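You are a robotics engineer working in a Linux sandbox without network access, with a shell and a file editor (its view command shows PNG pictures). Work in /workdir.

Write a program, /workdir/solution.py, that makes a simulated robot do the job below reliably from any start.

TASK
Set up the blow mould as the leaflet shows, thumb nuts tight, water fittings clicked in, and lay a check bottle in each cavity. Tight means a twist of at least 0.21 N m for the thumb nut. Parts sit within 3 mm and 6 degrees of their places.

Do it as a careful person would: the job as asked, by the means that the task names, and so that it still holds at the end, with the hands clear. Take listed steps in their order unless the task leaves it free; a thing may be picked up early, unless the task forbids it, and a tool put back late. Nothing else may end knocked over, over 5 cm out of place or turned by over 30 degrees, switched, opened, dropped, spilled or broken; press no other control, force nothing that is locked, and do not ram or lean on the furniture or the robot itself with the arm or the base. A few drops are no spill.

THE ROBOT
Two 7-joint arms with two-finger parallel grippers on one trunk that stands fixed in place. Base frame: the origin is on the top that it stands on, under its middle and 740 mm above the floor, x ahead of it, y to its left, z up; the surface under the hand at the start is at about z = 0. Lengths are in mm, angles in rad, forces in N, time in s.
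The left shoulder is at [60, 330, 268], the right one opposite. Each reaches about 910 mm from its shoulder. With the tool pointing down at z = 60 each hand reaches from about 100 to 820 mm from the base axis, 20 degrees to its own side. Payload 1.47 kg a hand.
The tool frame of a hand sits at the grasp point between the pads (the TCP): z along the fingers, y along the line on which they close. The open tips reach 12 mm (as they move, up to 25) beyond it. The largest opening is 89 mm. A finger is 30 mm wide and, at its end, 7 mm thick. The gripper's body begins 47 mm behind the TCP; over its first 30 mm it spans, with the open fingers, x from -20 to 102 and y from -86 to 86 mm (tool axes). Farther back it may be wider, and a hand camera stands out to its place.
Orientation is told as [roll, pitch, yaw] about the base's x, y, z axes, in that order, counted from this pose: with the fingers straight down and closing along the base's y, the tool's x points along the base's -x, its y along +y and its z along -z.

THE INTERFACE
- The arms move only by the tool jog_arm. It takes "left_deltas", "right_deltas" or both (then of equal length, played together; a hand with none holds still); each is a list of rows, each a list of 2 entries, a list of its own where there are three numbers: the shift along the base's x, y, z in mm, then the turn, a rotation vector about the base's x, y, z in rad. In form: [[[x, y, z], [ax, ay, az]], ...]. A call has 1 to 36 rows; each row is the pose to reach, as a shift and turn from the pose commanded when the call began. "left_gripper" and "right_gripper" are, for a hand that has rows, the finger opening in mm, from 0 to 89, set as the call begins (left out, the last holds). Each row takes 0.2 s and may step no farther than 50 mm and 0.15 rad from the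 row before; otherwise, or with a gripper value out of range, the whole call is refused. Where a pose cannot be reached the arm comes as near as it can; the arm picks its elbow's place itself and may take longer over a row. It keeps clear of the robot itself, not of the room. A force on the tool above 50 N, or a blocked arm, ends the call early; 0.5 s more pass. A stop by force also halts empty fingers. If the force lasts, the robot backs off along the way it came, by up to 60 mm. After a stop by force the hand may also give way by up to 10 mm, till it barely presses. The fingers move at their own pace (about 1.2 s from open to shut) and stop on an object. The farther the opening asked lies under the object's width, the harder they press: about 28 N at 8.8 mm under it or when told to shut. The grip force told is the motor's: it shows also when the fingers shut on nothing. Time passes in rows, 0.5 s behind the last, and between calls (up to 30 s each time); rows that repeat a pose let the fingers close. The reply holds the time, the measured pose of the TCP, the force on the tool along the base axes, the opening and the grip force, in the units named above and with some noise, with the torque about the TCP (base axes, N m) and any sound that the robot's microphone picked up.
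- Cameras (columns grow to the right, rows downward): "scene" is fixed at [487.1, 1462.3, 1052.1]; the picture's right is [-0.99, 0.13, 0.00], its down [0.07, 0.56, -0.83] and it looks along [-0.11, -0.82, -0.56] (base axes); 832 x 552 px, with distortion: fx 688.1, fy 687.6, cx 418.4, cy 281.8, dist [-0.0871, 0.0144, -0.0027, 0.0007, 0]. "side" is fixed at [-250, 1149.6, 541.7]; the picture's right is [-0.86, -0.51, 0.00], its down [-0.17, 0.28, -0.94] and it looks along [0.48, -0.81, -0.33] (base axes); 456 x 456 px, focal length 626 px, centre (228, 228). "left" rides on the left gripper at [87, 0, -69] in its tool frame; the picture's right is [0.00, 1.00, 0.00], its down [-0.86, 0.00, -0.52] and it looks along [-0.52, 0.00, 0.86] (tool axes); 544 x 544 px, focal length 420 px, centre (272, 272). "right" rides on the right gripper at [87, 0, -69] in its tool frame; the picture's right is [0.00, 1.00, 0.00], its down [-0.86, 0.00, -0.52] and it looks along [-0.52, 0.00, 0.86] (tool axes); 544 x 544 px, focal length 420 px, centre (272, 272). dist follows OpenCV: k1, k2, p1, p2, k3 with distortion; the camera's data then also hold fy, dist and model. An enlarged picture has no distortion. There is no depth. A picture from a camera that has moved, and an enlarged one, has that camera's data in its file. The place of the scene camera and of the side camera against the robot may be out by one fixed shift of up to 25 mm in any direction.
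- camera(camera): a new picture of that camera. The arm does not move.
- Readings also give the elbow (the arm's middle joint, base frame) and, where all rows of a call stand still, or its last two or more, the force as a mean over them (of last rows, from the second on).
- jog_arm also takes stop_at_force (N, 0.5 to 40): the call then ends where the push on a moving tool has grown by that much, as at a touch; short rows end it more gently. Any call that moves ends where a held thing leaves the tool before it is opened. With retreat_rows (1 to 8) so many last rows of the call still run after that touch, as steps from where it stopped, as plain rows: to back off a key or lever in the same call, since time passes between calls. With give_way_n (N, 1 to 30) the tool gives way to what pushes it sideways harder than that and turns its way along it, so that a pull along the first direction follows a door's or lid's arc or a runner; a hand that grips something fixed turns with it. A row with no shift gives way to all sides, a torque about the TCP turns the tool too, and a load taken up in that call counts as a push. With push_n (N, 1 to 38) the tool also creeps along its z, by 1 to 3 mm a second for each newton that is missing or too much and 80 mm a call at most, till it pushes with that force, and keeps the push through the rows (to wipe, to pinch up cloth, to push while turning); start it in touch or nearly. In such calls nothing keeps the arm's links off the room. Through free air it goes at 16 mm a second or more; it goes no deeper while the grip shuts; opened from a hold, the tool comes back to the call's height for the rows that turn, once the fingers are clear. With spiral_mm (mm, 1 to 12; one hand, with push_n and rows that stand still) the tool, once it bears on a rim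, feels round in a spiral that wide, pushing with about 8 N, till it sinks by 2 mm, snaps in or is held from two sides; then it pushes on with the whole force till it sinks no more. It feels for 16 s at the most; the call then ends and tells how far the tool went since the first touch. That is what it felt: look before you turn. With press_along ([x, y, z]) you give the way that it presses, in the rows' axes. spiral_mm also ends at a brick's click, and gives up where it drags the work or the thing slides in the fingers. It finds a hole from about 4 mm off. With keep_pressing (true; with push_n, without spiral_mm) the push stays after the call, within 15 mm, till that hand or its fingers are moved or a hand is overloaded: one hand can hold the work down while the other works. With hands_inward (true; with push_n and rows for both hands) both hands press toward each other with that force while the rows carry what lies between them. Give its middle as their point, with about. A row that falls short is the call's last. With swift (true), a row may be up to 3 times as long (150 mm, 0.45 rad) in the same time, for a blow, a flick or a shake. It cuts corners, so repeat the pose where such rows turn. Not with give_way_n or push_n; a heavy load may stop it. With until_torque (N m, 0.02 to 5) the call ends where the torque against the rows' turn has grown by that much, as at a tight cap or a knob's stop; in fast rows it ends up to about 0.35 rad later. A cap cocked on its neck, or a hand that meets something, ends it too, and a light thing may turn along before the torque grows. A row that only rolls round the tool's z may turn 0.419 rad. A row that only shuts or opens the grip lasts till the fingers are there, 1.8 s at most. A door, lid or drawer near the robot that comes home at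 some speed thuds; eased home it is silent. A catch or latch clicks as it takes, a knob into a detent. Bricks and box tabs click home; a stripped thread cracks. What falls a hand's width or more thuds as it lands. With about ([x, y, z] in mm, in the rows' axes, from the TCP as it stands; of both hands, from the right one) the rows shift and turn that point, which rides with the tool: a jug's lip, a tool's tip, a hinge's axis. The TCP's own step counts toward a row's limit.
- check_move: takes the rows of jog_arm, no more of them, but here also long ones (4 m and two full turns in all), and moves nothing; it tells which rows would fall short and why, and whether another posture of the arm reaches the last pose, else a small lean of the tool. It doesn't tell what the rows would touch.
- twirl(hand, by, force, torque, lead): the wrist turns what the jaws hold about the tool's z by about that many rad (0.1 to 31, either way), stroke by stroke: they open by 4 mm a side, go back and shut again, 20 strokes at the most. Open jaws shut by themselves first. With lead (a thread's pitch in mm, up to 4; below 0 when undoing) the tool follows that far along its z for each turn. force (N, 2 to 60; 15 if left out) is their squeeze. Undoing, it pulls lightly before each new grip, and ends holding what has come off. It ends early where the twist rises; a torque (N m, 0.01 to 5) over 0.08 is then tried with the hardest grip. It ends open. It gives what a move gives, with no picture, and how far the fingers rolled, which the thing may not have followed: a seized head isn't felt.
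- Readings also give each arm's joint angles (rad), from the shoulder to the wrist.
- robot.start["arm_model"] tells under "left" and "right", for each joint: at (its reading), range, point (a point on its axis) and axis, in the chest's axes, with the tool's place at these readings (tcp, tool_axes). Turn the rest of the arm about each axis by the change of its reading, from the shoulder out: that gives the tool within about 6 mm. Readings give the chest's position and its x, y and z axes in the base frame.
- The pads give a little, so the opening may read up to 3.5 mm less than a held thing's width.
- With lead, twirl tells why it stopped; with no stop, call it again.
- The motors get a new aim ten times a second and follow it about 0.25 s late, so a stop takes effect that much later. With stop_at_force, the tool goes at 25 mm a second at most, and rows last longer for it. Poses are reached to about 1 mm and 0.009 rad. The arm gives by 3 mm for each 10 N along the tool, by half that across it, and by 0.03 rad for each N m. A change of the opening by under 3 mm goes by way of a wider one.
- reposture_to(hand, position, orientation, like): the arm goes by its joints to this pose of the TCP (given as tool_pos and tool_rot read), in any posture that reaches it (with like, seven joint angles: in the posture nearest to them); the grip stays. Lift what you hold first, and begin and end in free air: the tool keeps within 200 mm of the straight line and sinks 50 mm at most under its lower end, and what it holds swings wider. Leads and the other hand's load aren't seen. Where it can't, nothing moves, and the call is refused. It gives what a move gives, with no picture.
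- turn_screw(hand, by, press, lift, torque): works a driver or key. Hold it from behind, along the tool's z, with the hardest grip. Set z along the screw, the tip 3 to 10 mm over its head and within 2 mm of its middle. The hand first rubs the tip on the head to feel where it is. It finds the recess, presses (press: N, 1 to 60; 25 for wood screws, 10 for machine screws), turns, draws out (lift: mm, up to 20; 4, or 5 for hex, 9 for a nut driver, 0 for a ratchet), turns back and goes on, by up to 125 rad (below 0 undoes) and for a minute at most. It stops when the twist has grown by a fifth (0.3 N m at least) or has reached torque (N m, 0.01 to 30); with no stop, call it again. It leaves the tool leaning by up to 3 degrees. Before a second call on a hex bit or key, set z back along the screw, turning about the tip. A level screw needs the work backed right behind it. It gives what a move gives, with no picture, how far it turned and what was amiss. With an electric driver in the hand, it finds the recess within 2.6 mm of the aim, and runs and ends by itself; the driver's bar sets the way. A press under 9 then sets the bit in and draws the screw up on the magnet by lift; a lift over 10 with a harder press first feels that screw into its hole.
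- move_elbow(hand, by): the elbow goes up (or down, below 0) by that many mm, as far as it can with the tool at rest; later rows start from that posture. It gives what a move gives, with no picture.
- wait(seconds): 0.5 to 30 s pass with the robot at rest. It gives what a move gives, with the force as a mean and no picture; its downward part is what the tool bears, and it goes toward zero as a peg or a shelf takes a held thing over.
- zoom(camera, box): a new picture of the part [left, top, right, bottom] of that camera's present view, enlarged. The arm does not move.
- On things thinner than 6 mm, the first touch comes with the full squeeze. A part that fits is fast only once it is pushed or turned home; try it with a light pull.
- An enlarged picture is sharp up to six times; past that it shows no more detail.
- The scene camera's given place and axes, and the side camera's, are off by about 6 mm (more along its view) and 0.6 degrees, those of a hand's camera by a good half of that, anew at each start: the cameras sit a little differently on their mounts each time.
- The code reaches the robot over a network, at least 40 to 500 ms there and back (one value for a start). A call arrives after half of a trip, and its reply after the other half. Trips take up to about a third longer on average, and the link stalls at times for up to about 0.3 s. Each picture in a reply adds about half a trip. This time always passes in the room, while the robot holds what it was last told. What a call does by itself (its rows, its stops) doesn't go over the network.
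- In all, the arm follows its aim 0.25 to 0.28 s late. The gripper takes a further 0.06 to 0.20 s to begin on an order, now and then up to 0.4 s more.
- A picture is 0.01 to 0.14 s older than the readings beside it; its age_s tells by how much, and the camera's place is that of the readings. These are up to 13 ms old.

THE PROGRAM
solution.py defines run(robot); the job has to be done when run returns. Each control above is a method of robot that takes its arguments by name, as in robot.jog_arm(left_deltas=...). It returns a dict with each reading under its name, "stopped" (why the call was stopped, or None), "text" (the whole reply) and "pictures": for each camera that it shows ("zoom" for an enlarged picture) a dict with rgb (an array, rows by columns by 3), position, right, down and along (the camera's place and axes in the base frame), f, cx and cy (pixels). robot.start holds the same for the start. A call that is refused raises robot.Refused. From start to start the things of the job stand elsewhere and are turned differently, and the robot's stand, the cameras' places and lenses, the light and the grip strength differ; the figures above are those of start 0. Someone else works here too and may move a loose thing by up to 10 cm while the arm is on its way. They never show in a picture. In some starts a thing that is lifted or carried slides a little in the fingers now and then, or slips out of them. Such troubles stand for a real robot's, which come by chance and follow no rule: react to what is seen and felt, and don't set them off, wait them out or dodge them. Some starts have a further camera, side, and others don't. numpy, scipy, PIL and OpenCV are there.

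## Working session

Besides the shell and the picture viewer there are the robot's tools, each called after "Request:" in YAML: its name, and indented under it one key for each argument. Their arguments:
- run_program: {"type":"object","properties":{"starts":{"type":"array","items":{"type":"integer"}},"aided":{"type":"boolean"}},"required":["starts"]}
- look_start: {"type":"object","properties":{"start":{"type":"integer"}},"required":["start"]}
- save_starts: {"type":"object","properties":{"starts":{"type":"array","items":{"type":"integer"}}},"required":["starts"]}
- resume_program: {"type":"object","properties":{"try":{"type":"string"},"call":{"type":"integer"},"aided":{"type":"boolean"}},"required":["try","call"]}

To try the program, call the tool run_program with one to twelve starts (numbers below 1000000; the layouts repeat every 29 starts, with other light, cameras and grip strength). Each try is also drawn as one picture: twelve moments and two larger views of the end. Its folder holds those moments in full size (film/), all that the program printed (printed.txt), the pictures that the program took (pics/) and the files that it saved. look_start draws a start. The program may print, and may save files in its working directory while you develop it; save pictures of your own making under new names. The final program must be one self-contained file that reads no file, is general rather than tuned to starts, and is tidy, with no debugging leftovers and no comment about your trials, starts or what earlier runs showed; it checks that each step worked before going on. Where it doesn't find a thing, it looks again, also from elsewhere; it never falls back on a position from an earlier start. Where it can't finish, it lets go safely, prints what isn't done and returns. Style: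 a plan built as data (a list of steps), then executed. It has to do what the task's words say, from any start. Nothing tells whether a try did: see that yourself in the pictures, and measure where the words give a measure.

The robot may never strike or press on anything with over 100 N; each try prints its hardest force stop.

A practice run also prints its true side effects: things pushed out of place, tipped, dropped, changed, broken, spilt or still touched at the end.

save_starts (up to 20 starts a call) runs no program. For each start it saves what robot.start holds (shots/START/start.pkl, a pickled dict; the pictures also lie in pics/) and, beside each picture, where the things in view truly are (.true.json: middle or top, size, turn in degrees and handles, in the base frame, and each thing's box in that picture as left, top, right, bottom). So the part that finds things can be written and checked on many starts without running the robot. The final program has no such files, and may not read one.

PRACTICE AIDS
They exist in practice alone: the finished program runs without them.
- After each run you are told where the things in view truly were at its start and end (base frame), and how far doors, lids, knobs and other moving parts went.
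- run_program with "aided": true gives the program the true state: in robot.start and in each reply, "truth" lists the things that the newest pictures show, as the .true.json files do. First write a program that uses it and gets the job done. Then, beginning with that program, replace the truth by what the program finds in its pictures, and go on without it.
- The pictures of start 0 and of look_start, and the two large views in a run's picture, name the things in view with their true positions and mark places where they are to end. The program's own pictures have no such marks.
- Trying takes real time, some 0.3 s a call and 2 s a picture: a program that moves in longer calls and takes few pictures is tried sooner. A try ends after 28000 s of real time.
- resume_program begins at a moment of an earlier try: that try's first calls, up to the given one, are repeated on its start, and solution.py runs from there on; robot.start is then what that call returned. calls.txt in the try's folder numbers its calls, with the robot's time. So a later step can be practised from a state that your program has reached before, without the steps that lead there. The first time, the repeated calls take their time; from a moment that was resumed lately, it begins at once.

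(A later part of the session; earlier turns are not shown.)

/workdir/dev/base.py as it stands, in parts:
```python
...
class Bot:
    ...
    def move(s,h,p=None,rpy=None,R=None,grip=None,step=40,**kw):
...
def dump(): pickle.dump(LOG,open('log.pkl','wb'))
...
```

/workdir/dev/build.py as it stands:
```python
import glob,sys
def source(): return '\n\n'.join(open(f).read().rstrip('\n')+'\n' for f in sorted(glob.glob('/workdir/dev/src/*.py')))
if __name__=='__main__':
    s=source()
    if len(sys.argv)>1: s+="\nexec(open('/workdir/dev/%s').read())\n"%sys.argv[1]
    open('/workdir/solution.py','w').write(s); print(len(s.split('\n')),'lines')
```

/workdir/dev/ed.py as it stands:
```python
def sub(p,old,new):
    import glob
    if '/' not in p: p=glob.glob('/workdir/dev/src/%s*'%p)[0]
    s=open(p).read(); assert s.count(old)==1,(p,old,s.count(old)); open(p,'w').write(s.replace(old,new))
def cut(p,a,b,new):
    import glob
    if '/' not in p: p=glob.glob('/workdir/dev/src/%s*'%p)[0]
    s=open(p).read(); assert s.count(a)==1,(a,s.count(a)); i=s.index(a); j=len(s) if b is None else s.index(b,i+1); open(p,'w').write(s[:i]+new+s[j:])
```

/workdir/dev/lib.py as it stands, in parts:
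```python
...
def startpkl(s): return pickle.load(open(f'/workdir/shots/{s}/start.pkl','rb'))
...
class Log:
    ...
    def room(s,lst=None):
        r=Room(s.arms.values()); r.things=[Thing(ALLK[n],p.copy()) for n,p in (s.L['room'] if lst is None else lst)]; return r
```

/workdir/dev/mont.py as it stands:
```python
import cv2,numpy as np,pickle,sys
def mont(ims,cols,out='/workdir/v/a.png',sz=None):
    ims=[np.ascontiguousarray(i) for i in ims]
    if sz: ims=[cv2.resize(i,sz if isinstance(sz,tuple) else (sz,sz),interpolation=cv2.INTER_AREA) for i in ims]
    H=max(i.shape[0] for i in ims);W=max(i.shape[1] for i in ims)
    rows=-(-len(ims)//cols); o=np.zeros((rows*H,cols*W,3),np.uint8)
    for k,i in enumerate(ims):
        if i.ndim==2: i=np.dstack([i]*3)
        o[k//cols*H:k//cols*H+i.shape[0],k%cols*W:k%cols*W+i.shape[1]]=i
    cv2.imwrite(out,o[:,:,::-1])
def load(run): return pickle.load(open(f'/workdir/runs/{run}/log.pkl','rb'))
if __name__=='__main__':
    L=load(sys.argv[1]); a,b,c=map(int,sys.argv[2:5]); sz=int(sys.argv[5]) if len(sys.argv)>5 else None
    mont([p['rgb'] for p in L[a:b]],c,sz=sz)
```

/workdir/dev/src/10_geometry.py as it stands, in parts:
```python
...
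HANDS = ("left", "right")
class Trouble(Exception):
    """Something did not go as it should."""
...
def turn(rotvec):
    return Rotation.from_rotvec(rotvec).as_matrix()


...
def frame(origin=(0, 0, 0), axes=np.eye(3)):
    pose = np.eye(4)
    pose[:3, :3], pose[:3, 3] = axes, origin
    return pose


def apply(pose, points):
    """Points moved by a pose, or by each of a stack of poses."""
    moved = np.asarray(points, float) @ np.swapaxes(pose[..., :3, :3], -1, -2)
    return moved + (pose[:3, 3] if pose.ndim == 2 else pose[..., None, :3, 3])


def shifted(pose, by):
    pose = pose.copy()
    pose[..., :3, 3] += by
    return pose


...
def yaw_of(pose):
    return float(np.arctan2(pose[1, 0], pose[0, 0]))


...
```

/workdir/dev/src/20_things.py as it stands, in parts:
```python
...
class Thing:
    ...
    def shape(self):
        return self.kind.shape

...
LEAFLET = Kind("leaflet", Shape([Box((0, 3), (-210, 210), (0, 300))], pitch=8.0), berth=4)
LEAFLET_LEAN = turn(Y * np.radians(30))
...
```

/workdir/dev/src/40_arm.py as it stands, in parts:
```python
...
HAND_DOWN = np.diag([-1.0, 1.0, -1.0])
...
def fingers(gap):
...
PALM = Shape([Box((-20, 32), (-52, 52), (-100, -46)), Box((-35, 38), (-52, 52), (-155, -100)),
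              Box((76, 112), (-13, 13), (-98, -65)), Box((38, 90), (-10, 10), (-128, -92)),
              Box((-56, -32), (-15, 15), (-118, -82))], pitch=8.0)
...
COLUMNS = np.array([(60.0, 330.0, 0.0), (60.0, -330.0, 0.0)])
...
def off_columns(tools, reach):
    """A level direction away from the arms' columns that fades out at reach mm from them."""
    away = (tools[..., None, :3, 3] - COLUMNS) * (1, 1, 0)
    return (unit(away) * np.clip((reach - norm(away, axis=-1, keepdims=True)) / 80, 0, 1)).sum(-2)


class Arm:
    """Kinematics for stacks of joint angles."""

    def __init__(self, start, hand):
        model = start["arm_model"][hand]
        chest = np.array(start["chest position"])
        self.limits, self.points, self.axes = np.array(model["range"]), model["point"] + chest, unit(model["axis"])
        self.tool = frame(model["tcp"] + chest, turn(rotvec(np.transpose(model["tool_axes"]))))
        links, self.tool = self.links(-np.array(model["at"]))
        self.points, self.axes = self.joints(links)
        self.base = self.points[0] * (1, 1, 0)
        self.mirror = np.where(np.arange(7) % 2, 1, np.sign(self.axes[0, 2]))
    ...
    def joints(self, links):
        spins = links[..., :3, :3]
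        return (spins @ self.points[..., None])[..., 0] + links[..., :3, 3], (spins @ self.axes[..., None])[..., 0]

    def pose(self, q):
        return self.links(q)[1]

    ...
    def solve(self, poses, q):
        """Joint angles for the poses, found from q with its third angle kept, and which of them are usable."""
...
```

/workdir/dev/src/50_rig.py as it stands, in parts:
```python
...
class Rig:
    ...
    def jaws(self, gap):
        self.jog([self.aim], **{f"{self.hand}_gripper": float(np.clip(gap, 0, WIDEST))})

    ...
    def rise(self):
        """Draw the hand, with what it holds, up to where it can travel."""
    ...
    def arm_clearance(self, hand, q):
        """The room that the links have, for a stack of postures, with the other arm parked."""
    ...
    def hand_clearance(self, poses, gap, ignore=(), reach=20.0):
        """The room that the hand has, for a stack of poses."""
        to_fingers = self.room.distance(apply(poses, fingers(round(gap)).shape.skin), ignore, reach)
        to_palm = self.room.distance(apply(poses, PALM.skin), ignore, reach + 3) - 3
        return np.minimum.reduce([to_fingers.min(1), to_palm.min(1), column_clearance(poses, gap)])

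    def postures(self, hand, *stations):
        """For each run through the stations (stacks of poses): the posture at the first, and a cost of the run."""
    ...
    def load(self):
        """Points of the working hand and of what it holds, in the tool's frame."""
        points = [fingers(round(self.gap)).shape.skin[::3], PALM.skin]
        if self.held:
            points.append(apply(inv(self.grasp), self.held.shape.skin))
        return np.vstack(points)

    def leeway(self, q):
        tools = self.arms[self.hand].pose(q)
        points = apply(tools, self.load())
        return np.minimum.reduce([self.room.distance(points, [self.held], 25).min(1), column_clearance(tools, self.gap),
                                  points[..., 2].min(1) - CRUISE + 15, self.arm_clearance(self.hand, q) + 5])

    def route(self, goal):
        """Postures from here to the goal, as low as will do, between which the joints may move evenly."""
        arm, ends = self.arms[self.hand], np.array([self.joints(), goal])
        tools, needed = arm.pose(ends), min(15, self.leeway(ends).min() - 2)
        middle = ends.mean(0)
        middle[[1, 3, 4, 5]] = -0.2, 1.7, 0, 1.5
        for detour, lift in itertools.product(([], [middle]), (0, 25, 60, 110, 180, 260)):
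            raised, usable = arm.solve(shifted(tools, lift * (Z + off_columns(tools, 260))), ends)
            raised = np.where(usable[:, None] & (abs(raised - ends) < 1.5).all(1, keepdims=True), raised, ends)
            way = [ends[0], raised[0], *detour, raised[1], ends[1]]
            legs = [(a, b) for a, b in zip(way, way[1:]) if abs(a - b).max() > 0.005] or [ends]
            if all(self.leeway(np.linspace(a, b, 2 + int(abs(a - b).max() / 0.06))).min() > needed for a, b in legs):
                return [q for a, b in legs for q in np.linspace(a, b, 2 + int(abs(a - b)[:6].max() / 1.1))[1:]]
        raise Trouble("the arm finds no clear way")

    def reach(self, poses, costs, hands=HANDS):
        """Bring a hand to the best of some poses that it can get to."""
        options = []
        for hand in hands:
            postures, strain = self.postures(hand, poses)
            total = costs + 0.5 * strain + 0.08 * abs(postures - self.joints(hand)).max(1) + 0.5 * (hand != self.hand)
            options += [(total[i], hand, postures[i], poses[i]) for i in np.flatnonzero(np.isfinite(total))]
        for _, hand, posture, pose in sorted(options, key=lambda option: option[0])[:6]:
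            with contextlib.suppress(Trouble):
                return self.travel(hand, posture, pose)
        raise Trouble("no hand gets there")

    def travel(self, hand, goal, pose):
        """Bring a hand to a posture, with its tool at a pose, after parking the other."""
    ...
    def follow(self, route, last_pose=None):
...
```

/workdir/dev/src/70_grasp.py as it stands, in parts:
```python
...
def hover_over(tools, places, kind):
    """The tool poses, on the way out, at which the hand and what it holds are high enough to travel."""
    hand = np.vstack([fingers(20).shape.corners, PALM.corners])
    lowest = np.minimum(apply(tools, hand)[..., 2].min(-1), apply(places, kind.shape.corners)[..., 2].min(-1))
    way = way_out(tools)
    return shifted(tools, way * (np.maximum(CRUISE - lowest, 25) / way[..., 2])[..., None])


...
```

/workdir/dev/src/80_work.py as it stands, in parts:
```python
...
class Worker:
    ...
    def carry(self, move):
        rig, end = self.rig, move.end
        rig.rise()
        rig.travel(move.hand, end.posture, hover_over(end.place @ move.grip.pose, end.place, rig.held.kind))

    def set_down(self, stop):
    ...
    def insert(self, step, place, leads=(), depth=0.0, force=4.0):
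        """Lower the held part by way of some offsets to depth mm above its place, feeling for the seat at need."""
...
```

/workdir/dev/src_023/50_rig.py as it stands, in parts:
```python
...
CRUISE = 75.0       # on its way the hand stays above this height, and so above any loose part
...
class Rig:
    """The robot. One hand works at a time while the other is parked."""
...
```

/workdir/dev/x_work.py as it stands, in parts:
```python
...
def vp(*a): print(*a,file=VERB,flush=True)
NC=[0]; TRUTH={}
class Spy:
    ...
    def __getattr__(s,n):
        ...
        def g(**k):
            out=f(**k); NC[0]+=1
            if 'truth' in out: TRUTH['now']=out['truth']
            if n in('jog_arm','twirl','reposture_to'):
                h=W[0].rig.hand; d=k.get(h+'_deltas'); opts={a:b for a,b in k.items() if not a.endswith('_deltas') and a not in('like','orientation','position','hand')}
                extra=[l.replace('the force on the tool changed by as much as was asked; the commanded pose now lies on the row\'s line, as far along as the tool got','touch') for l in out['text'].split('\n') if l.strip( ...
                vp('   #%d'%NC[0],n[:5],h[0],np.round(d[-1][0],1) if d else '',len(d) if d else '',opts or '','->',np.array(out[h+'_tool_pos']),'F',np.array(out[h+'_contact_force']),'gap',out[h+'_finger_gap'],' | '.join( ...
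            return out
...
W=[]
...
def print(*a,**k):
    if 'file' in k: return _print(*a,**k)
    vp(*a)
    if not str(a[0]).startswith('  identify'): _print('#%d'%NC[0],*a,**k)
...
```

```bash
cd /workdir; cat > dev/x_probe2.py <<'E'
import pickle,time,re
np.set_printoptions(precision=2,suppress=True,linewidth=200)
def run(robot):
    rig=Rig(robot); rng=np.random.default_rng(int(abs(robot.start['left_tool_pos'][0])*10)); out=[]; T0=time.time()
    rig.room.things.append(Thing(LEAFLET,frame((560,0,0),LEAFLET_LEAN)));rig.room.things.append(Thing(LEAFLET,frame((560,400,0),LEAFLET_LEAN)));rig.room.things.append(Thing(LEAFLET,frame((560,-400,0),LEAFLET_LEAN)))
    cmd=Rig.command
    def spy(s,name,aim,**k):
        if name!='reposture_to': return cmd(s,name,aim,**k)
        o=dict(hand=s.hand,q0=s.joints(),q=np.array(k['like']),gap=s.gap,other=s.joints(HANDS[s.hand=='left']),ok=False); out.append(o)
        r=cmd(s,name,aim,**k); o.update(ok=True,q1=s.joints(),stopped=r['stopped'],t=r['t']); return r
    Rig.command=spy
    qa,qb=np.array([-0.34,-0.03,0,2.39,0.35,0.85,1.18]),np.array([0.22,0.56,0,1.9,0.74,1.82,-2.69]); arm=rig.arms['right']
    for j7a,j7b in ((1.18,-2.69),(0,-2.69),(-2,-2.69),(1.18,-2),(1.18,0),(2.7,-2.7)):
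        qa[6],qb[6]=j7a,j7b
        try: rig.travel('right',qa,arm.pose(qa)); rig.jaws(19); rig.follow([qb]); print(j7a,j7b,'ok',rig.joints())
        except Trouble as e: print(j7a,j7b,e)
    noway=0
    for hand in ('right','left','right','left'):
        n=0
        while n<45:
            gap=rng.choice([20,35,70,89]); near=rng.random()<.55
            az=rng.uniform(-1.7,1.7); o=np.array([np.cos(az),np.sin(az),0])
            p=COLUMNS[rng.integers(2)]+o*rng.uniform(95,220) if near else np.array([rng.uniform(60,480),rng.uniform(-600,600),0])
            tilt=rng.choice([0,rng.uniform(0,.8),rng.uniform(0,1.6)]); side=turn(Z*rng.uniform(-1.2,1.2))@o if near else turn(Z*rng.uniform(0,7))@o
            R=turn(np.cross(Z,side)*tilt); T=frame(p,R@turn(Z*(rng.uniform(0,6.28) if tilt<.5 else yaw_of(frame(axes=np.column_stack([side,np.cross(Z,side),Z])))+np.pi*rng.integers(2)))@HAND_DOWN)
            T=shifted(T,Z*(CRUISE+5-apply(T,np.vstack([PALM.corners,fingers(gap).shape.corners]))[:,2].min()))
            if min(rig.hand_clearance(T[None],g)[0] for g in (gap,rig.gap))<1: continue
            q,c=rig.postures(hand,T[None])
            if not np.isfinite(c[0]): continue
            n+=1
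            try: rig.travel(hand,q[0],T); rig.jaws(gap)
            except Trouble as e:
                if 'no clear' in str(e): noway+=1; out.append(dict(hand=rig.hand,q0=rig.joints(),q=q[0],gap=rig.gap,ok=None))
                elif 'refused' not in str(e): print(e)
        print(hand,len(out),'refused',sum(o['ok'] is False for o in out),'noway',noway,time.time()-T0)
        pickle.dump((robot.start['arm_model'],robot.start['chest position'],out),open('log.pkl','wb'))
E
python3 dev/build.py x_probe2.py
```

```text
2078 lines
```

Request:
run_program:
  starts: [2,6]
  aided: true

```text
start 2: the program ran to its end; ended at 1182 s after 614 calls; force stops 0; side effects: none; picture: runs/027_start2/film.png
truly, at the start (base frame, mm): base insert middle [322.0, 279.0, 19.0], turned 147.0 degrees; base insert middle [252.0, 139.0, 19.0], turned -29.0 degrees; body insert middle [406.0, 86.0, 19.0], turned -86.0 degrees; body insert middle [503.0, 69.0, 19.0], turned 45.0 degrees; neck insert middle [110.0, 147.0, 19.0], turned 44.0 degrees; neck insert middle [558.0, 252.0, 19.0], turned -63.0 degrees; clamp bar middle [456.0, -116.0, 16.0], turned -90.0 degrees; guide pin middle [498.0, -488.0, 28.0], turned -114.0 degrees; guide bush middle [345.0, -596.0, 18.0], turned -119.0 degrees; check bottle middle [383.0, -421.0, 42.0], turned -90.0 degrees; clamp bar middle [520.0, -116.0, 16.0], turned -90.0 degrees; guide pin middle [524.0, -364.0, 28.0], turned -123.0 degrees; guide bush middle [465.0, -357.0, 18.0], turned 110.0 degrees; check bottle middle [383.0, -501.0, 42.0], turned -90.0 degrees; thumb nut middle [198.0, -587.0, 7.0], turned -15.0 degrees; blue water fitting middle [399.0, -649.0, 18.0], turned 13.0 degrees
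truly, at the end (base frame, mm): base insert middle [322.0, 279.0, 19.0], turned 147.0 degrees; base insert middle [252.0, 139.0, 19.0], turned -29.0 degrees; body insert middle [406.0, 86.0, 19.0], turned -86.0 degrees; body insert middle [503.0, 69.0, 19.0], turned 45.0 degrees; neck insert middle [110.0, 147.0, 19.0], turned 44.0 degrees; neck insert middle [558.0, 252.0, 19.0], turned -63.0 degrees; clamp bar middle [456.0, -116.0, 16.0], turned -90.0 degrees; guide pin middle [498.0, -488.0, 28.0], turned -114.0 degrees; guide bush middle [345.0, -596.0, 18.0], turned -119.0 degrees; check bottle middle [383.0, -421.0, 42.0], turned -90.0 degrees; clamp bar middle [520.0, -116.0, 16.0], turned -90.0 degrees; guide pin middle [524.0, -364.0, 28.0], turned -123.0 degrees; guide bush middle [465.0, -357.0, 18.0], turned 110.0 degrees; check bottle middle [383.0, -501.0, 42.0], turned -90.0 degrees; thumb nut middle [198.0, -587.0, 7.0], turned -15.0 degrees; blue water fitting middle [399.0, -649.0, 18.0], turned 13.0 degrees
1.18 -2.69 ok [ 0.19  0.56  0.03  1.9   0.73  1.81 -2.68]
0 -2.69 ok [ 0.2   0.56  0.03  1.9   0.73  1.81 -2.68]
-2 -2.69 ok [ 0.19  0.56  0.03  1.9   0.73  1.81 -2.68]
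1.18 -2 ok [ 0.19  0.56  0.04  1.9   0.73  1.81 -1.99]
1.18 0 ok [ 0.22  0.56 -0.    1.9   0.74  1.82  0.  ]
2.7 -2.7 ok [ 0.18  0.56  0.04  1.91  0.73  1.81 -2.69]
right 128 refused 0 noway 0 311.09063172340393
left 240 refused 0 noway 1 538.7691202163696
right 341 refused 0 noway 1 745.676913022995
left 438 refused 0 noway 5 950.8576998710632

start 6: the program ran to its end; ended at 1312 s after 686 calls; force stops 0; side effects: none; picture: runs/027_start6/film.png
truly, at the start (base frame, mm): base insert middle [154.0, 21.0, 19.0], turned -120.0 degrees; base insert middle [449.0, 178.0, 19.0], turned -86.0 degrees; body insert middle [206.0, 221.0, 19.0], turned -120.0 degrees; body insert middle [619.0, 277.0, 19.0], turned 23.0 degrees; neck insert middle [323.0, 244.0, 19.0], turned -45.0 degrees; neck insert middle [58.0, 215.0, 19.0], turned 46.0 degrees; clamp bar middle [453.0, 10.0, 16.0], turned -90.0 degrees; guide pin middle [417.0, -199.0, 28.0], turned 103.0 degrees; guide bush middle [96.0, -190.0, 18.0], turned -34.0 degrees; check bottle middle [383.0, -321.0, 42.0], turned -90.0 degrees; clamp bar middle [517.0, 10.0, 16.0], turned -90.0 degrees; guide pin middle [527.0, -122.0, 28.0], turned 80.0 degrees; guide bush middle [404.0, -491.0, 18.0], turned 78.0 degrees; check bottle middle [383.0, -401.0, 42.0], turned -90.0 degrees; thumb nut middle [301.0, -382.0, 25.0], turned -166.0 degrees; blue water fitting middle [519.0, -266.0, 18.0], turned 126.0 degrees
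truly, at the end (base frame, mm): base insert middle [154.0, 21.0, 19.0], turned -120.0 degrees; base insert middle [449.0, 178.0, 19.0], turned -86.0 degrees; body insert middle [206.0, 221.0, 19.0], turned -120.0 degrees; body insert middle [619.0, 277.0, 19.0], turned 23.0 degrees; neck insert middle [383.0, 181.0, 19.0], turned -55.0 degrees; neck insert middle [58.0, 215.0, 19.0], turned 46.0 degrees; clamp bar middle [453.0, 10.0, 16.0], turned -90.0 degrees; guide pin middle [417.0, -199.0, 28.0], turned 103.0 degrees; guide bush middle [96.0, -190.0, 18.0], turned -34.0 degrees; check bottle middle [383.0, -321.0, 42.0], turned -90.0 degrees; clamp bar middle [517.0, 10.0, 16.0], turned -90.0 degrees; guide pin middle [527.0, -122.0, 28.0], turned 80.0 degrees; guide bush middle [404.0, -491.0, 18.0], turned 78.0 degrees; check bottle middle [383.0, -401.0, 42.0], turned -90.0 degrees; thumb nut middle [301.0, -382.0, 25.0], turned -166.0 degrees; blue water fitting middle [519.0, -266.0, 18.0], turned 126.0 degrees
1.18 -2.69 ok [ 0.19  0.56  0.04  1.9   0.73  1.81 -2.68]
0 -2.69 ok [ 0.2   0.56  0.02  1.9   0.73  1.81 -2.68]
-2 -2.69 ok [ 0.2   0.56  0.02  1.9   0.73  1.81 -2.68]
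1.18 -2 ok [ 0.18  0.56  0.04  1.9   0.73  1.81 -1.98]
1.18 0 ok [ 0.23  0.56 -0.01  1.9   0.74  1.82 -0.  ]
2.7 -2.7 ok [ 0.17  0.56  0.05  1.9   0.72  1.81 -2.68]
right 135 refused 0 noway 1 312.4045796394348
left 253 refused 0 noway 2 557.6645414829254
right 383 refused 0 noway 2 808.9235537052155
left 506 refused 0 noway 3 1070.4351787567139
```

```bash
cd /workdir; cat > dev/t_route.py <<'E'
exec(open('/workdir/dev/lib.py').read())
O=[]
for s in (2,6):
    m,c,out=pickle.load(open(f'runs/027_start{s}/log.pkl','rb')); O+=out
rig=Rig(type('R',(),dict(start=startpkl(2)))); rig.reading=dict(rig.reading)
for y in (0,400,-400): rig.room.things.append(Thing(LEAFLET,frame((560,y,0),LEAFLET_LEAN)))
def setup(o): rig.hand=o['hand']; rig.reading[o['hand']+'_joint angles']=o['q0']; rig.reading[o['hand']+'_finger_gap']=o['gap']
if __name__=='__main__':
  ok=[o for o in O if o['ok']]
  dq=np.array([abs(o['q1']-o['q']).max() for o in ok]); print('landing',np.percentile(dq,[50,90,99,100]),'stopped',sum(bool(o['stopped']) for o in ok))
  for o in ok:
    if abs(o['q1']-o['q']).max()>.3: print(o['q'],o['q1'])
  for o in O:
    if o['ok'] is None:
        setup(o); a=rig.arms[o['hand']]; e=np.array([o['q0'],o['q']]); T=a.pose(e)
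        print(o['hand'],o['gap'],e[0],e[1],T[:,:3,3].round().ravel(),rig.leeway(e))
        try: print('   route',len(rig.route(o['q'])))
        except Trouble: 
            Q=np.linspace(*e,14); print('  ',rig.leeway(Q).round(),rig.arm_clearance(o['hand'],Q).round())
E
python3 dev/t_route.py
```

```text
landing [0.02 0.08 0.23 0.56] stopped 0
[-0.53 -0.01 -0.    2.34  0.47  1.07 -1.86] [-0.21 -0.01 -0.32  2.35  0.47  1.07 -1.86]
[-0.52  0.04 -0.    2.37  0.49  1.   -1.9 ] [-0.21  0.04 -0.31  2.37  0.5   1.01 -1.9 ]
[ 1.1   0.04  0.    2.35 -0.38  0.56  1.87] [ 0.8   0.04  0.31  2.34 -0.4   0.56  1.89]
[ 0.54 -0.02  0.14  2.5   1.02  0.77  0.07] [-0.02 -0.03  0.7   2.5   1.03  0.78  0.06]
[ 0.67 -0.04  0.02  2.58  1.65  0.26 -0.43] [ 0.98 -0.04 -0.29  2.58  1.64  0.24 -0.42]
left 88.7 [ 1.1  -0.26  0.01  2.69  0.57  0.9  -0.52] [ 0.35  0.98  1.5   2.08 -1.07  1.24 -2.07] [ 125.   24.  114.   39. -150.  105.] [ 8.11 10.11]
   [  8.  -8. -17. -35. -50. -64. -73. -78. -79. -73. -59. -37. -15.  10.] [ 25.  25.  25.  25.  25.  21.   8.  -5. -13. -16. -13.  -5.   5.   7.]
left 69.7 [ 1.2  -0.86  0.03  3.09  0.01  0.96  0.59] [ 1.94 -0.44 -0.    2.88 -0.38  1.33  2.77] [129. 149. 100.  89. 180. 109.] [20.07 15.44]
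   [20. 16. 13. 10.  7.  5.  4.  4.  4.  7. 10. 13. 14. 15.] [25. 25. 25. 25. 25. 25. 25. 19. 13. 10.  9.  8.  9. 10.]
left 69.9 [ 2.02 -0.95  0.05  3.08 -0.19  1.35  1.04] [ 0.89  0.71 -0.    1.81  1.14  1.67 -2.57] [  50.  205.  113.  158. -154.  122.] [16.4 20. ]
   [ 16.  19.  25.  -5. -30. -32. -29. -29. -28. -29. -10.  25.  25.  20.] [ 25.  25.  20. -10. -35. -37. -31.  -5.  25.  25.  25.  25.  25.  25.]
left 69.9 [ 2.02 -0.95  0.05  3.08 -0.19  1.35  1.04] [ 1.22  0.16 -0.    2.28 -0.06  1.72 -0.05] [ 50. 205. 113. 146. 140. 142.] [16.4 20. ]
   [ 16.  18.  21.  25.   6. -15. -35. -24.  -2.  -2.  13.  25.  25.  20.] [ 25.  25.  25.  23.   1. -20. -40. -29.  -7.  -7.   8.  25.  25.  25.]
left 88.6 [ 0.92  0.34  0.52  2.31 -0.76  0.05 -2.66] [ 0.65  0.22 -0.    2.1  -0.26  1.21  1.79] [  72. -221.   99.  410.  130.  114.] [20.6  23.23]
   [21.  9.  0. -5. -7. -8. -7. -5. -3. -0.  4.  8. 14. 23.] [20. 25. 25. 25. 25. 25. 25. 25. 25. 25. 25. 25. 25. 25.]
right 69.6 [ 0.47 -0.39 -0.    3.02 -1.67  1.2  -0.54] [ 1.55 -0.88  0.    3.1  -0.    0.92 -1.89] [ 392. -388.  171.   64. -126.  104.] [20.33 25.  ]
   [20. 18. 16. 15. 16. 19. 22. 14.  9.  6.  7. 10. 16. 25.] [25. 25. 25. 25. 25. 25. 25. 25. 25. 25. 25. 25. 25. 25.]
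left 69.9 [-0.44 -0.76 -0.03  3.01 -0.1   1.05 -2.53] [ 0.3   0.98  1.5   2.16 -1.09  1.21  0.98] [ 220.  426.  105.   42. -133.   92.] [20.29 13.44]
   [ 20.  15.   8.   1. -10. -22. -36. -48. -58. -62. -63. -52. -27.  13.] [25. 25. 25. 25. 25. 25. 25. 25. 25. 25. 25. 25. 25. 12.]
left 69.9 [ 1.45 -0.21 -0.02  2.69  0.14  1.44  0.12] [ 1.33  1.08 -0.    0.82  0.29  0.95 -1.83] [  47.  185.  114.  202. -436.  111.] [10.11 16.47]
   [ 10.  -8. -16. -20.  -4.  25.  -8. -43. -53. -39. -20.  -5.   7.  16.] [ 10.   1.  10.  25.  25.  25.  16.  -5. -20. -19.  -8.   7.  22.  25.]
```

```bash
cd /workdir; python3 - <<'E'
import sys; sys.path.insert(0,'/workdir/dev')
from ed import *
cut('50','    def route(self, goal):','    def reach(self','''    def escapes(self, q):
        """A posture, and others like it with the tool drawn up, or up and out."""
        arm = self.arms[self.hand]
        tool = arm.pose(q)
        shifts = [lift * way for lift in (25, 60, 110, 180, 260) for way in (Z, Z + X, Z + off_columns(tool, 260))]
        raised, usable = arm.solve(np.array([shifted(tool, shift) for shift in shifts]), np.tile(q, (len(shifts), 1)))
        return list(dict.fromkeys(map(tuple, [q, *raised[usable & (abs(raised - q) < 1.5).all(1)]])))

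    def route(self, goal):
        """Postures from here to the goal, by as short a way as will do, between which the joints may move evenly."""
        @functools.cache
        def leeway(a, b):
            return self.leeway(np.linspace(a, b, 2 + int(abs(np.subtract(a, b)).max() / 0.06))).min()

        outs, ins = self.escapes(self.joints()), self.escapes(goal)
        middle = (self.joints() + goal) / 2
        detours = [(), *([(middle[0], -0.2, middle[2], elbow, 0, elbow - 0.2, middle[6])] for elbow in (1.7, 2.2))]
        ways = [list(dict.fromkeys([outs[0], a, *detour, b, ins[0]])) for a in outs for b in ins for detour in detours]
        ways.sort(key=lambda way: (0.2 + norm(np.diff(way, axis=0), axis=1)).sum())
        at_ends = self.leeway(np.array([outs[0], ins[0]])).min()
        for needed, way in itertools.product((15, 7), ways):
            legs = list(zip(way, way[1:]))
            if all(leeway(a, b) > min(needed, at_ends - 2) for a, b in legs[-1:] + legs):
                return [q for a, b in legs for q in np.linspace(a, b, 2 + int(abs(np.subtract(a, b))[:6].max() / 1.1))[1:]]
        raise Trouble("the arm finds no clear way")

''')
E
cat > dev/t_tmp.py <<'E'
__name__='x'
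exec(open('/workdir/dev/t_route.py').read())
for o in O:
    if o['ok'] is None:
        setup(o); t=time.time()
        try: print('   route',len(rig.route(o['q'])),time.time()-t)
        except Trouble: print('none',time.time()-t)
rng=np.random.default_rng(0); R=[]
for h in HANDS:
    ok=[o for o in O if o['ok'] and o['hand']==h and rig.arms[h].pose(o['q'])[2,3]<150]
    for k in range(100):
        a,b=rng.choice(ok,2); setup(dict(a,q0=a['q1'],gap=min(a['gap'],b['gap']))); t=time.time()
        try: R.append((len(rig.route(b['q'])),time.time()-t))
        except Trouble: R.append((0,time.time()-t))
R=np.array(R); print(np.bincount(R[:,0].astype(int)),np.percentile(R[:,1],[50,90,99,100]))
E
python3 dev/t_tmp.py
```

```text
   route 4 0.23924756050109863
   route 2 0.053023338317871094
   route 3 0.7910816669464111
   route 3 0.08826661109924316
   route 3 0.12649297714233398
   route 3 0.02994394302368164
   route 3 0.10827803611755371
   route 3 0.17190289497375488
[ 0 74 93 26  7] [0.02 0.03 0.14 0.26]
```

```bash
cd /workdir; python3 - <<'E'
import sys; sys.path.insert(0,'/workdir/dev')
from ed import *
sub('50','''            return self.leeway(np.linspace(a, b, 2 + int(abs(np.subtract(a, b)).max() / 0.06))).min()''','''            return self.leeway(joint_line(a, b, 0.06)).min()''')
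sub('50','''[q for a, b in legs for q in np.linspace(a, b, 2 + int(abs(np.subtract(a, b))[:6].max() / 1.1))[1:]]''','''[q for a, b in legs for q in joint_line(a, b, [1.1] * 6 + [7])[1:]]''')
sub('40','''

class Arm:
''','''

def joint_line(a, b, pitch):
    """Evenly spaced postures from one to another, no more than pitch apart."""
    return np.linspace(a, b, 2 + int(abs(np.subtract(a, b) / pitch).max()))


class Arm:
''')
sub('80','''        rig, end = self.rig, move.end
        rig.rise()
        rig.travel(move.hand, end.posture, hover_over(end.place @ move.grip.pose, end.place, rig.held.kind))
''','''        rig, end, tool = self.rig, move.end, move.end.place @ move.grip.pose
        rig.rise()
        try:
            rig.travel(move.hand, end.posture, hover_over(tool, end.place, rig.held.kind))
        except Trouble:
            self.planner.failed += [(move.hand, tool)] if rig.held else []
            raise
''')
sub('/workdir/dev/x_work.py','''            out=f(**k); NC[0]+=1
''','''            try: out=f(**k)
            except s.Refused as e:
                r=W[0].rig; vp('   REFUSED',n,r.hand,'from',r.joints(),r.tool()[:3,3],'to',np.array(k.get('like',0)),np.array(k.get('position',0)),'gap',r.gap,'held',r.held and r.held.kind.name,e); raise
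            NC[0]+=1
''')
E
grep -h "  grasp" runs/025_start[025]/verbose.txt | cut -c1-170
```

```text
  grasp v50 base insert slide [0.34 0.37 0.37] turn [-0. 12.  1.] agree 0.81 true slide [ 1.74  1.43 -0.79] tilt 0
  grasp v55 base insert slide [0.13 0.48 0.13] turn [ 1.  7. -1.] agree 0.83 true slide [0.36 0.05 0.06] tilt 0
  grasp v60 neck insert slide [ 0.53 -0.18  0.53] turn [ 1.  3. -0.] agree 0.71 true slide [ 0.97 -0.4   0.06] tilt 0
  grasp v65 neck insert slide [0.11 0.36 8.21] turn [  0. -17.  -1.] agree 0.77 true slide [1.7 2.2 7.7] tilt 2
  grasp v89 body insert slide [-0.39 -0.09 -0.38] turn [ 0. -5. -1.] agree 0.84 true slide [ 0.96  0.43 -0.22] tilt 0
  grasp v94 body insert slide [-0.16  0.37 -0.16] turn [ 1. -2. -1.] agree 0.76 true slide [ 1.28  1.71 -0.63] tilt 0
  grasp v99 clamp bar slide [0.21 0.48 0.21] turn [ 0.  6. -2.] agree 0.85 true slide [ 1.78  0.19 -0.24] tilt 0
  grasp v104 clamp bar slide [-0.47  0.51 -0.47] turn [ 0. -9. -1.] agree 0.85 true slide [-1.93  1.1  -0.64] tilt 0
  grasp v109 thumb nut slide [-0.8   0.47 -0.89] turn [ 1. -4. -0.] agree 0.80 true slide [-0.89  0.54  0.09] tilt 90
  grasp v114 thumb nut slide [-0.24  0.03 -0.27] turn [ 0.  4. -0.] agree 0.85 true slide [-0.58  1.38  0.14] tilt 45
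  grasp v121 thumb nut slide [0.06 0.21 0.06] turn [ 0.  6. -0.] agree 0.70 true slide [ 1.49  0.4  -0.13] tilt 1
  grasp v128 thumb nut slide [-0.39  0.12 -0.39] turn [ 0. 33. -0.] agree 0.70 true slide [ -2.22 137.39  26.88] tilt 0
  grasp v133 blue water fitting slide [ 0.13 -0.02  0.12] turn [0. 8. 0.] agree 0.76 true slide [ 0.29  1.38 -0.17] tilt 1
  grasp v138 red water fitting slide [0.44 0.33 0.43] turn [ 1.  6. -0.] agree 0.80 
  grasp v143 guide bush slide [-0.54  0.16 -0.49] turn [ 1. 12. -0.] agree 0.72 true slide [-1.42  1.47 -0.58] tilt 1
  grasp v185 guide bush slide [0.05 0.17 0.05] turn [ -1. -11.   0.] agree 0.76 true slide [-0.03 -0.18  0.95] tilt 1
  grasp v190 guide pin slide [0.2  0.03 0.19] turn [1. 3. 0.] agree 0.68 true slide [ 0.27  0.1  -0.2 ] tilt 0
  grasp v195 guide pin slide [ 0.64 -0.04  0.62] turn [ 0. 13. -0.] agree 0.71 true slide [ 2.79 -0.18 -0.37] tilt 0
  grasp v200 check bottle slide [-0.03 -0.12 -0.03] turn [-0. -0.  1.] agree 0.64 true slide [-0.28  0.17 -0.61] tilt 91
  grasp v203 check bottle slide [0.18 0.11 0.16] turn [ -0. -17.   1.] agree 0.67 true slide [ 2.63  0.59 -1.03] tilt 90
  grasp v47 base insert slide [-1.75 -0.54  1.07] turn [-2. 22.  0.] agree 0.69 true slide [-0.31 -1.52 -0.14] tilt 0
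  grasp v60 base insert slide [-0.03 -0.17 -0.04] turn [-0. 12. -0.] agree 0.54 true slide [-0.1  -2.55 -0.07] tilt 0
  grasp v65 neck insert slide [-2.59 -0.33  0.19] turn [-1. 50.  0.] agree 0.55 true slide [-0.95  0.46 -0.27] tilt 0
  grasp v72 neck insert slide [-0.95 -0.23 -0.8 ] turn [-1.  3.  1.] agree 0.58 true slide [-1.45 -2.2   0.12] tilt 0
  grasp v77 neck insert slide [ 0.16 -0.14  0.14] turn [-0. -2.  1.] agree 0.49 true slide [ 0.92 -2.25  0.42] tilt 0
  grasp v82 body insert slide [-2.74 -0.01  5.7 ] turn [ 0. 47. -1.] agree 0.61 true slide [ 1.27 -0.13  0.1 ] tilt 0
  grasp v84 body insert slide [-0.12  0.01 -0.11] turn [ 0. -4. -1.] agree 0.58 true slide [ 3.2  -0.06 -5.31] tilt 4
  grasp v86 body insert slide [-0.08  0.03 -0.07] turn [ 0.  2. -0.] agree 0.57 true slide [ 4.08  0.02 -5.65] tilt 4
  grasp v91 body insert slide [-2.52 -0.56  3.13] turn [-1. 34. -1.] agree 0.60 true slide [-0.08 -0.24 -0.44] tilt 0
  grasp v93 body insert slide [-0.06 -0.14 -0.06] turn [ -0. -15.  -1.] agree 0.62 true slide [ 1.57  0.1  -2.73] tilt 4
  grasp v98 body insert slide [-0.21 -0.28 -0.2 ] turn [-1. -3.  0.] agree 0.37 true slide [ 0.26 -2.13  0.33] tilt 0
  grasp v103 clamp bar slide [-0.31 -0.31 -0.3 ] turn [ 0. 98.  3.] agree 0.40 true slide [-1.45 -1.8   0.7 ] tilt 0
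  grasp v108 clamp bar slide [-3.49 -0.69 -3.36] turn [-0. 18.  1.] agree 0.49 true slide [ 1.08 -1.67 -0.03] tilt 0
  grasp v110 clamp bar slide [ 3.97 -0.85  4.11] turn [ -0. -22.  -2.] agree 0.85 true slide [ 4.08 -1.54  3.15] tilt 1
  grasp v115 thumb nut slide [ 0.22 -0.07  0.21] turn [ -0. -14.  -0.] agree 0.43 true slide [-432.36  180.82   75.55] tilt 0
  grasp v120 thumb nut slide [-3.96 -0.32  1.74] turn [ -0. -29.   0.] agree 0.53 true slide [-0.97 -2.07  0.37] tilt 0
  grasp v122 thumb nut slide [ 0.18 -0.15  0.18] turn [ -0. -32.  -0.] agree 0.58 true slide [ 1.85 -0.03 -1.69] tilt 3
  grasp v127 thumb nut slide [-0.18 -0.38 -0.17] turn [-0.  9.  0.] agree 0.57 true slide [ 0.97 -1.74 -0.34] tilt 1
  grasp v132 blue water fitting slide [-0.71 -0.21 -0.67] turn [-0. -8. -0.] agree 0.54 true slide [ 0.35 -0.93 -0.52] tilt 0
  grasp v137 red water fitting slide [-0.07 -0.16 -0.07] turn [-0. -0. -0.] agree 0.45 
  grasp v142 guide bush slide [ 0.02 -0.39  0.02] turn [-1. 14.  0.] agree 0.56 true slide [ 2.1  -0.72 -0.21] tilt 0
  grasp v147 guide bush slide [-0.87 -0.27 -0.81] turn [ -0. 117.   0.] agree 0.50 true slide [-2.46 -0.73 -0.56] tilt 0
  grasp v152 guide pin slide [-0.09 -0.33 -0.09] turn [-1. 12.  0.] agree 0.58 true slide [ 1.04 -1.04  0.33] tilt 0
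  grasp v157 guide pin slide [-0.08 -0.37 -0.08] turn [-0. 13.  0.] agree 0.38 true slide [-2.69 -0.68  0.33] tilt 0
  grasp v162 check bottle slide [-2.15 -0.5  -1.94] turn [ 0. 50.  1.] agree 0.62 true slide [-1.74 -2.29 -0.52] tilt 90
  grasp v165 check bottle slide [-0.27 -0.24 -0.25] turn [ -0. -31.   2.] agree 0.49 true slide [-1.85 -2.28 -0.7 ] tilt 90
  grasp v52 base insert slide [ 0.52 -0.22  0.45] turn [-1. 15.  1.] agree 0.77 true slide [0.14 0.6  0.19] tilt 0
  grasp v57 base insert slide [ 1.68 -0.22  1.94] turn [ 0. 74. -0.] agree 0.75 true slide [ 3.36 -1.16  1.82] tilt 3
  grasp v62 neck insert slide [0.52 0.04 0.44] turn [ 0. 10. -1.] agree 0.78 true slide [1.98 0.68 0.25] tilt 0
  grasp v67 neck insert slide [1.15 0.16 1.18] turn [-0. 12. -0.] agree 0.76 true slide [ 1.69 -0.02 -0.4 ] tilt 0
  grasp v72 body insert slide [ 1.12 -0.04  1.06] turn [-1. -2.  1.] agree 0.67 true slide [ 2.93 -0.71 -0.13] tilt 0
  grasp v77 body insert slide [0.62 0.04 0.59] turn [  1. -10.  -1.] agree 0.68 true slide [ 2.56  0.57 -0.02] tilt 0
  grasp v82 clamp bar slide [0.75 0.15 3.46] turn [ 0. -4.  0.] agree 0.82 true slide [ 1.4  -0.86  2.91] tilt 0
  grasp v87 clamp bar slide [0.26 0.12 0.25] turn [0. 3. 0.] agree 0.89 true slide [ 1.89 -0.59 -0.36] tilt 0
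  grasp v92 thumb nut slide [0.63 0.01 0.59] turn [ 0. 21.  0.] agree 0.68 true slide [-360.97 -129.14   73.39] tilt 0
```

```bash
cd /workdir; grep -h "  measure\|  feel" runs/025_start[02]/verbose.txt | cut -c1-150
```

```text
  measure v53 base insert off [-0.33  0.16 -0.67] turn 0.013 merit 0.82 true off [ 0.28 -0.91 -0.6 ] tilt 0
  measure v58 base insert off [-0.24 -0.18 -0.5 ] turn 0.022 merit 0.82 true off [ 0.3  -1.11 -0.6 ] tilt 0
  measure v63 neck insert off [ 0.04  0.34 -0.3 ] turn 0.013 merit 0.82 true off [ 0.76 -0.19 -0.6 ] tilt 0
  measure v68 neck insert off [-0.5  -0.16 -0.38] turn 0.010 merit 0.80 true off [-0.7  -1.11 -0.6 ] tilt 0
  measure v92 body insert off [-0.99  0.54 -0.49] turn 0.006 merit 0.87 true off [ 0.01 -0.14 -0.6 ] tilt 0
  measure v97 body insert off [-1.21  0.22 -0.68] turn 0.002 merit 0.83 true off [-0.45 -1.11 -0.6 ] tilt 0
  measure v102 clamp bar off [0.17 0.64 0.13] turn 0.012 merit 0.92 true off [-0.06 -0.   -0.1 ] tilt 0
  measure v107 clamp bar off [-1.27 -0.7  -0.58] turn 0.011 merit 0.93 true off [-0.86 -1.02 -0.1 ] tilt 0
  measure v124 thumb nut off [-0.32  0.01 -0.09] turn 0.011 merit 0.91 true off [-0.06 -1.   -0.1 ] tilt 0
  measure v131 thumb nut off [ 0.02 -0.25 -0.05] turn 0.037 merit 0.84 true off [136.14  -1.02  -0.1 ] tilt 0
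  measure v136 blue water fitting off [-0.33  0.19  0.46] turn 0.028 merit 0.91 true off [ 0.56 -0.18  0.05] tilt 2
  measure v141 red water fitting off [0.11 0.05 0.64] turn 0.012 merit 0.92 
  measure v146 guide bush off [-0.57  0.09  0.13] turn 0.010 merit 0.87 true off [ 0.07 -1.01  0.45] tilt 0
  measure v188 guide bush off [-0.82  0.13  0.36] turn 0.005 merit 0.85 true off [ 0.38 -0.27  0.45] tilt 0
  measure v193 guide pin off [-0.35 -0.11  0.21] turn 0.007 merit 0.81 true off [ 0.6  -0.27  0.2 ] tilt 0
  measure v198 guide pin off [-0.34  0.52  0.39] turn 0.005 merit 0.80 true off [ 0.38 -0.22  0.2 ] tilt 0
  feel True excess 0.2
  feel True excess -0.2
  measure v206 blue water fitting off [-0.22  0.24  0.96] turn 0.030 merit 0.92 true off [ 0.56 -0.18  0.05] tilt 2
  measure v208 red water fitting off [-0.25  0.13  0.77] turn 0.017 merit 0.91 
  measure v210 guide bush off [-0.19  0.32  0.6 ] turn 0.004 merit 0.89 true off [ 0.6  -0.22  0.45] tilt 0
  measure v212 guide bush off [-0.35  0.13  0.62] turn 0.010 merit 0.89 true off [ 0.38 -0.27  0.45] tilt 0
  measure v214 guide pin off [-0.19  0.06 -0.56] turn 0.005 merit 0.82 true off [ 0.6  -0.27  0.2 ] tilt 0
  measure v216 guide pin off [-0.52  0.42  0.16] turn 0.003 merit 0.84 true off [ 0.38 -0.22  0.2 ] tilt 0
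  feel True excess 0.0
  feel True excess -0.3
  measure v50 base insert off [ 0.88 -0.22  0.  ] turn 0.018 merit 0.79 true off [ 0.46  0.88 -0.6 ] tilt 0
  measure v63 base insert off [-0.37  0.26 -0.28] turn 0.012 merit 0.82 true off [ 0.57  1.01 -0.6 ] tilt 0
  measure v68 neck insert off [ 0.39 -0.11 -1.1 ] turn 0.071 merit 0.41 true off [-9.54  1.13 -0.6 ] tilt 0
  measure v75 neck insert off [-0.02  0.43 -0.2 ] turn 0.044 merit 0.49 true off [-6.54  1.13 -0.6 ] tilt 0
  measure v80 neck insert off [-0.04 -0.44 -0.27] turn 0.007 merit 0.82 true off [ 0.58  1.04 -0.6 ] tilt 0
  measure v96 body insert off [ 0.48 -0.43  0.54] turn 0.022 merit 0.91 true off [ 0.79  1.22 -0.6 ] tilt 0
  measure v101 body insert off [-0.79 -0.31 -0.27] turn 0.006 merit 0.84 true off [-0.18  1.02 -0.6 ] tilt 0
  measure v106 clamp bar off [ 0.51  0.61 -0.55] turn 0.030 merit 0.74 true off [ 1.21  2.14 -0.1 ] tilt 0
  measure v113 clamp bar off [-0.87 -1.16 -0.04] turn 0.011 merit 0.86 true off [-0.59  0.11 -0.1 ] tilt 0
  measure v118 thumb nut off [-0.24  0.15  0.13] turn 0.023 merit 0.88 true off [-174.79 -435.86  -48.1 ] tilt 0
  measure v130 thumb nut off [-0.07 -0.09  0.54] turn 0.032 merit 0.85 true off [-0.51  0.73 -0.1 ] tilt 0
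  measure v135 blue water fitting off [-0.6  -0.29  0.58] turn 0.011 merit 0.91 true off [-0.95  0.7   0.05] tilt 1
  measure v140 red water fitting off [ 0.4  -0.08  1.14] turn 0.003 merit 0.89 
  measure v145 guide bush off [-0.44  0.13  0.22] turn 0.009 merit 0.91 true off [-0.91  0.84  0.45] tilt 0
  measure v150 guide bush off [0.28 0.61 0.33] turn 0.018 merit 0.84 true off [-0.22  0.99  0.45] tilt 0
  measure v155 guide pin off [-0.96 -0.27 -0.35] turn 0.011 merit 0.83 true off [-0.91  0.99  0.2 ] tilt 0
  measure v160 guide pin off [-0.13 -0.23  0.44] turn 0.013 merit 0.80 true off [-0.22  0.84  0.2 ] tilt 0
  feel True excess 0.1
  feel True excess -0.5
  measure v168 blue water fitting off [-0.57 -0.12  0.52] turn 0.026 merit 0.90 true off [-0.95  0.7   0.05] tilt 1
  measure v170 red water fitting off [ 0.71 -0.21  0.76] turn 0.002 merit 0.89 
  measure v172 guide bush off [-0.31 -0.01  0.62] turn 0.021 merit 0.81 true off [-0.91  0.84  0.45] tilt 0
  measure v174 guide bush off [0.07 0.02 0.37] turn 0.003 merit 0.86 true off [-0.22  0.99  0.45] tilt 0
  measure v176 guide pin off [-0.69 -0.03 -0.45] turn 0.001 merit 0.76 true off [-0.91  0.99  0.2 ] tilt 0
  measure v178 guide pin off [0.34 0.2  0.12] turn 0.005 merit 0.74 true off [-0.22  0.84  0.2 ] tilt 0
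  feel True excess 0.3
  feel True excess -0.4
```

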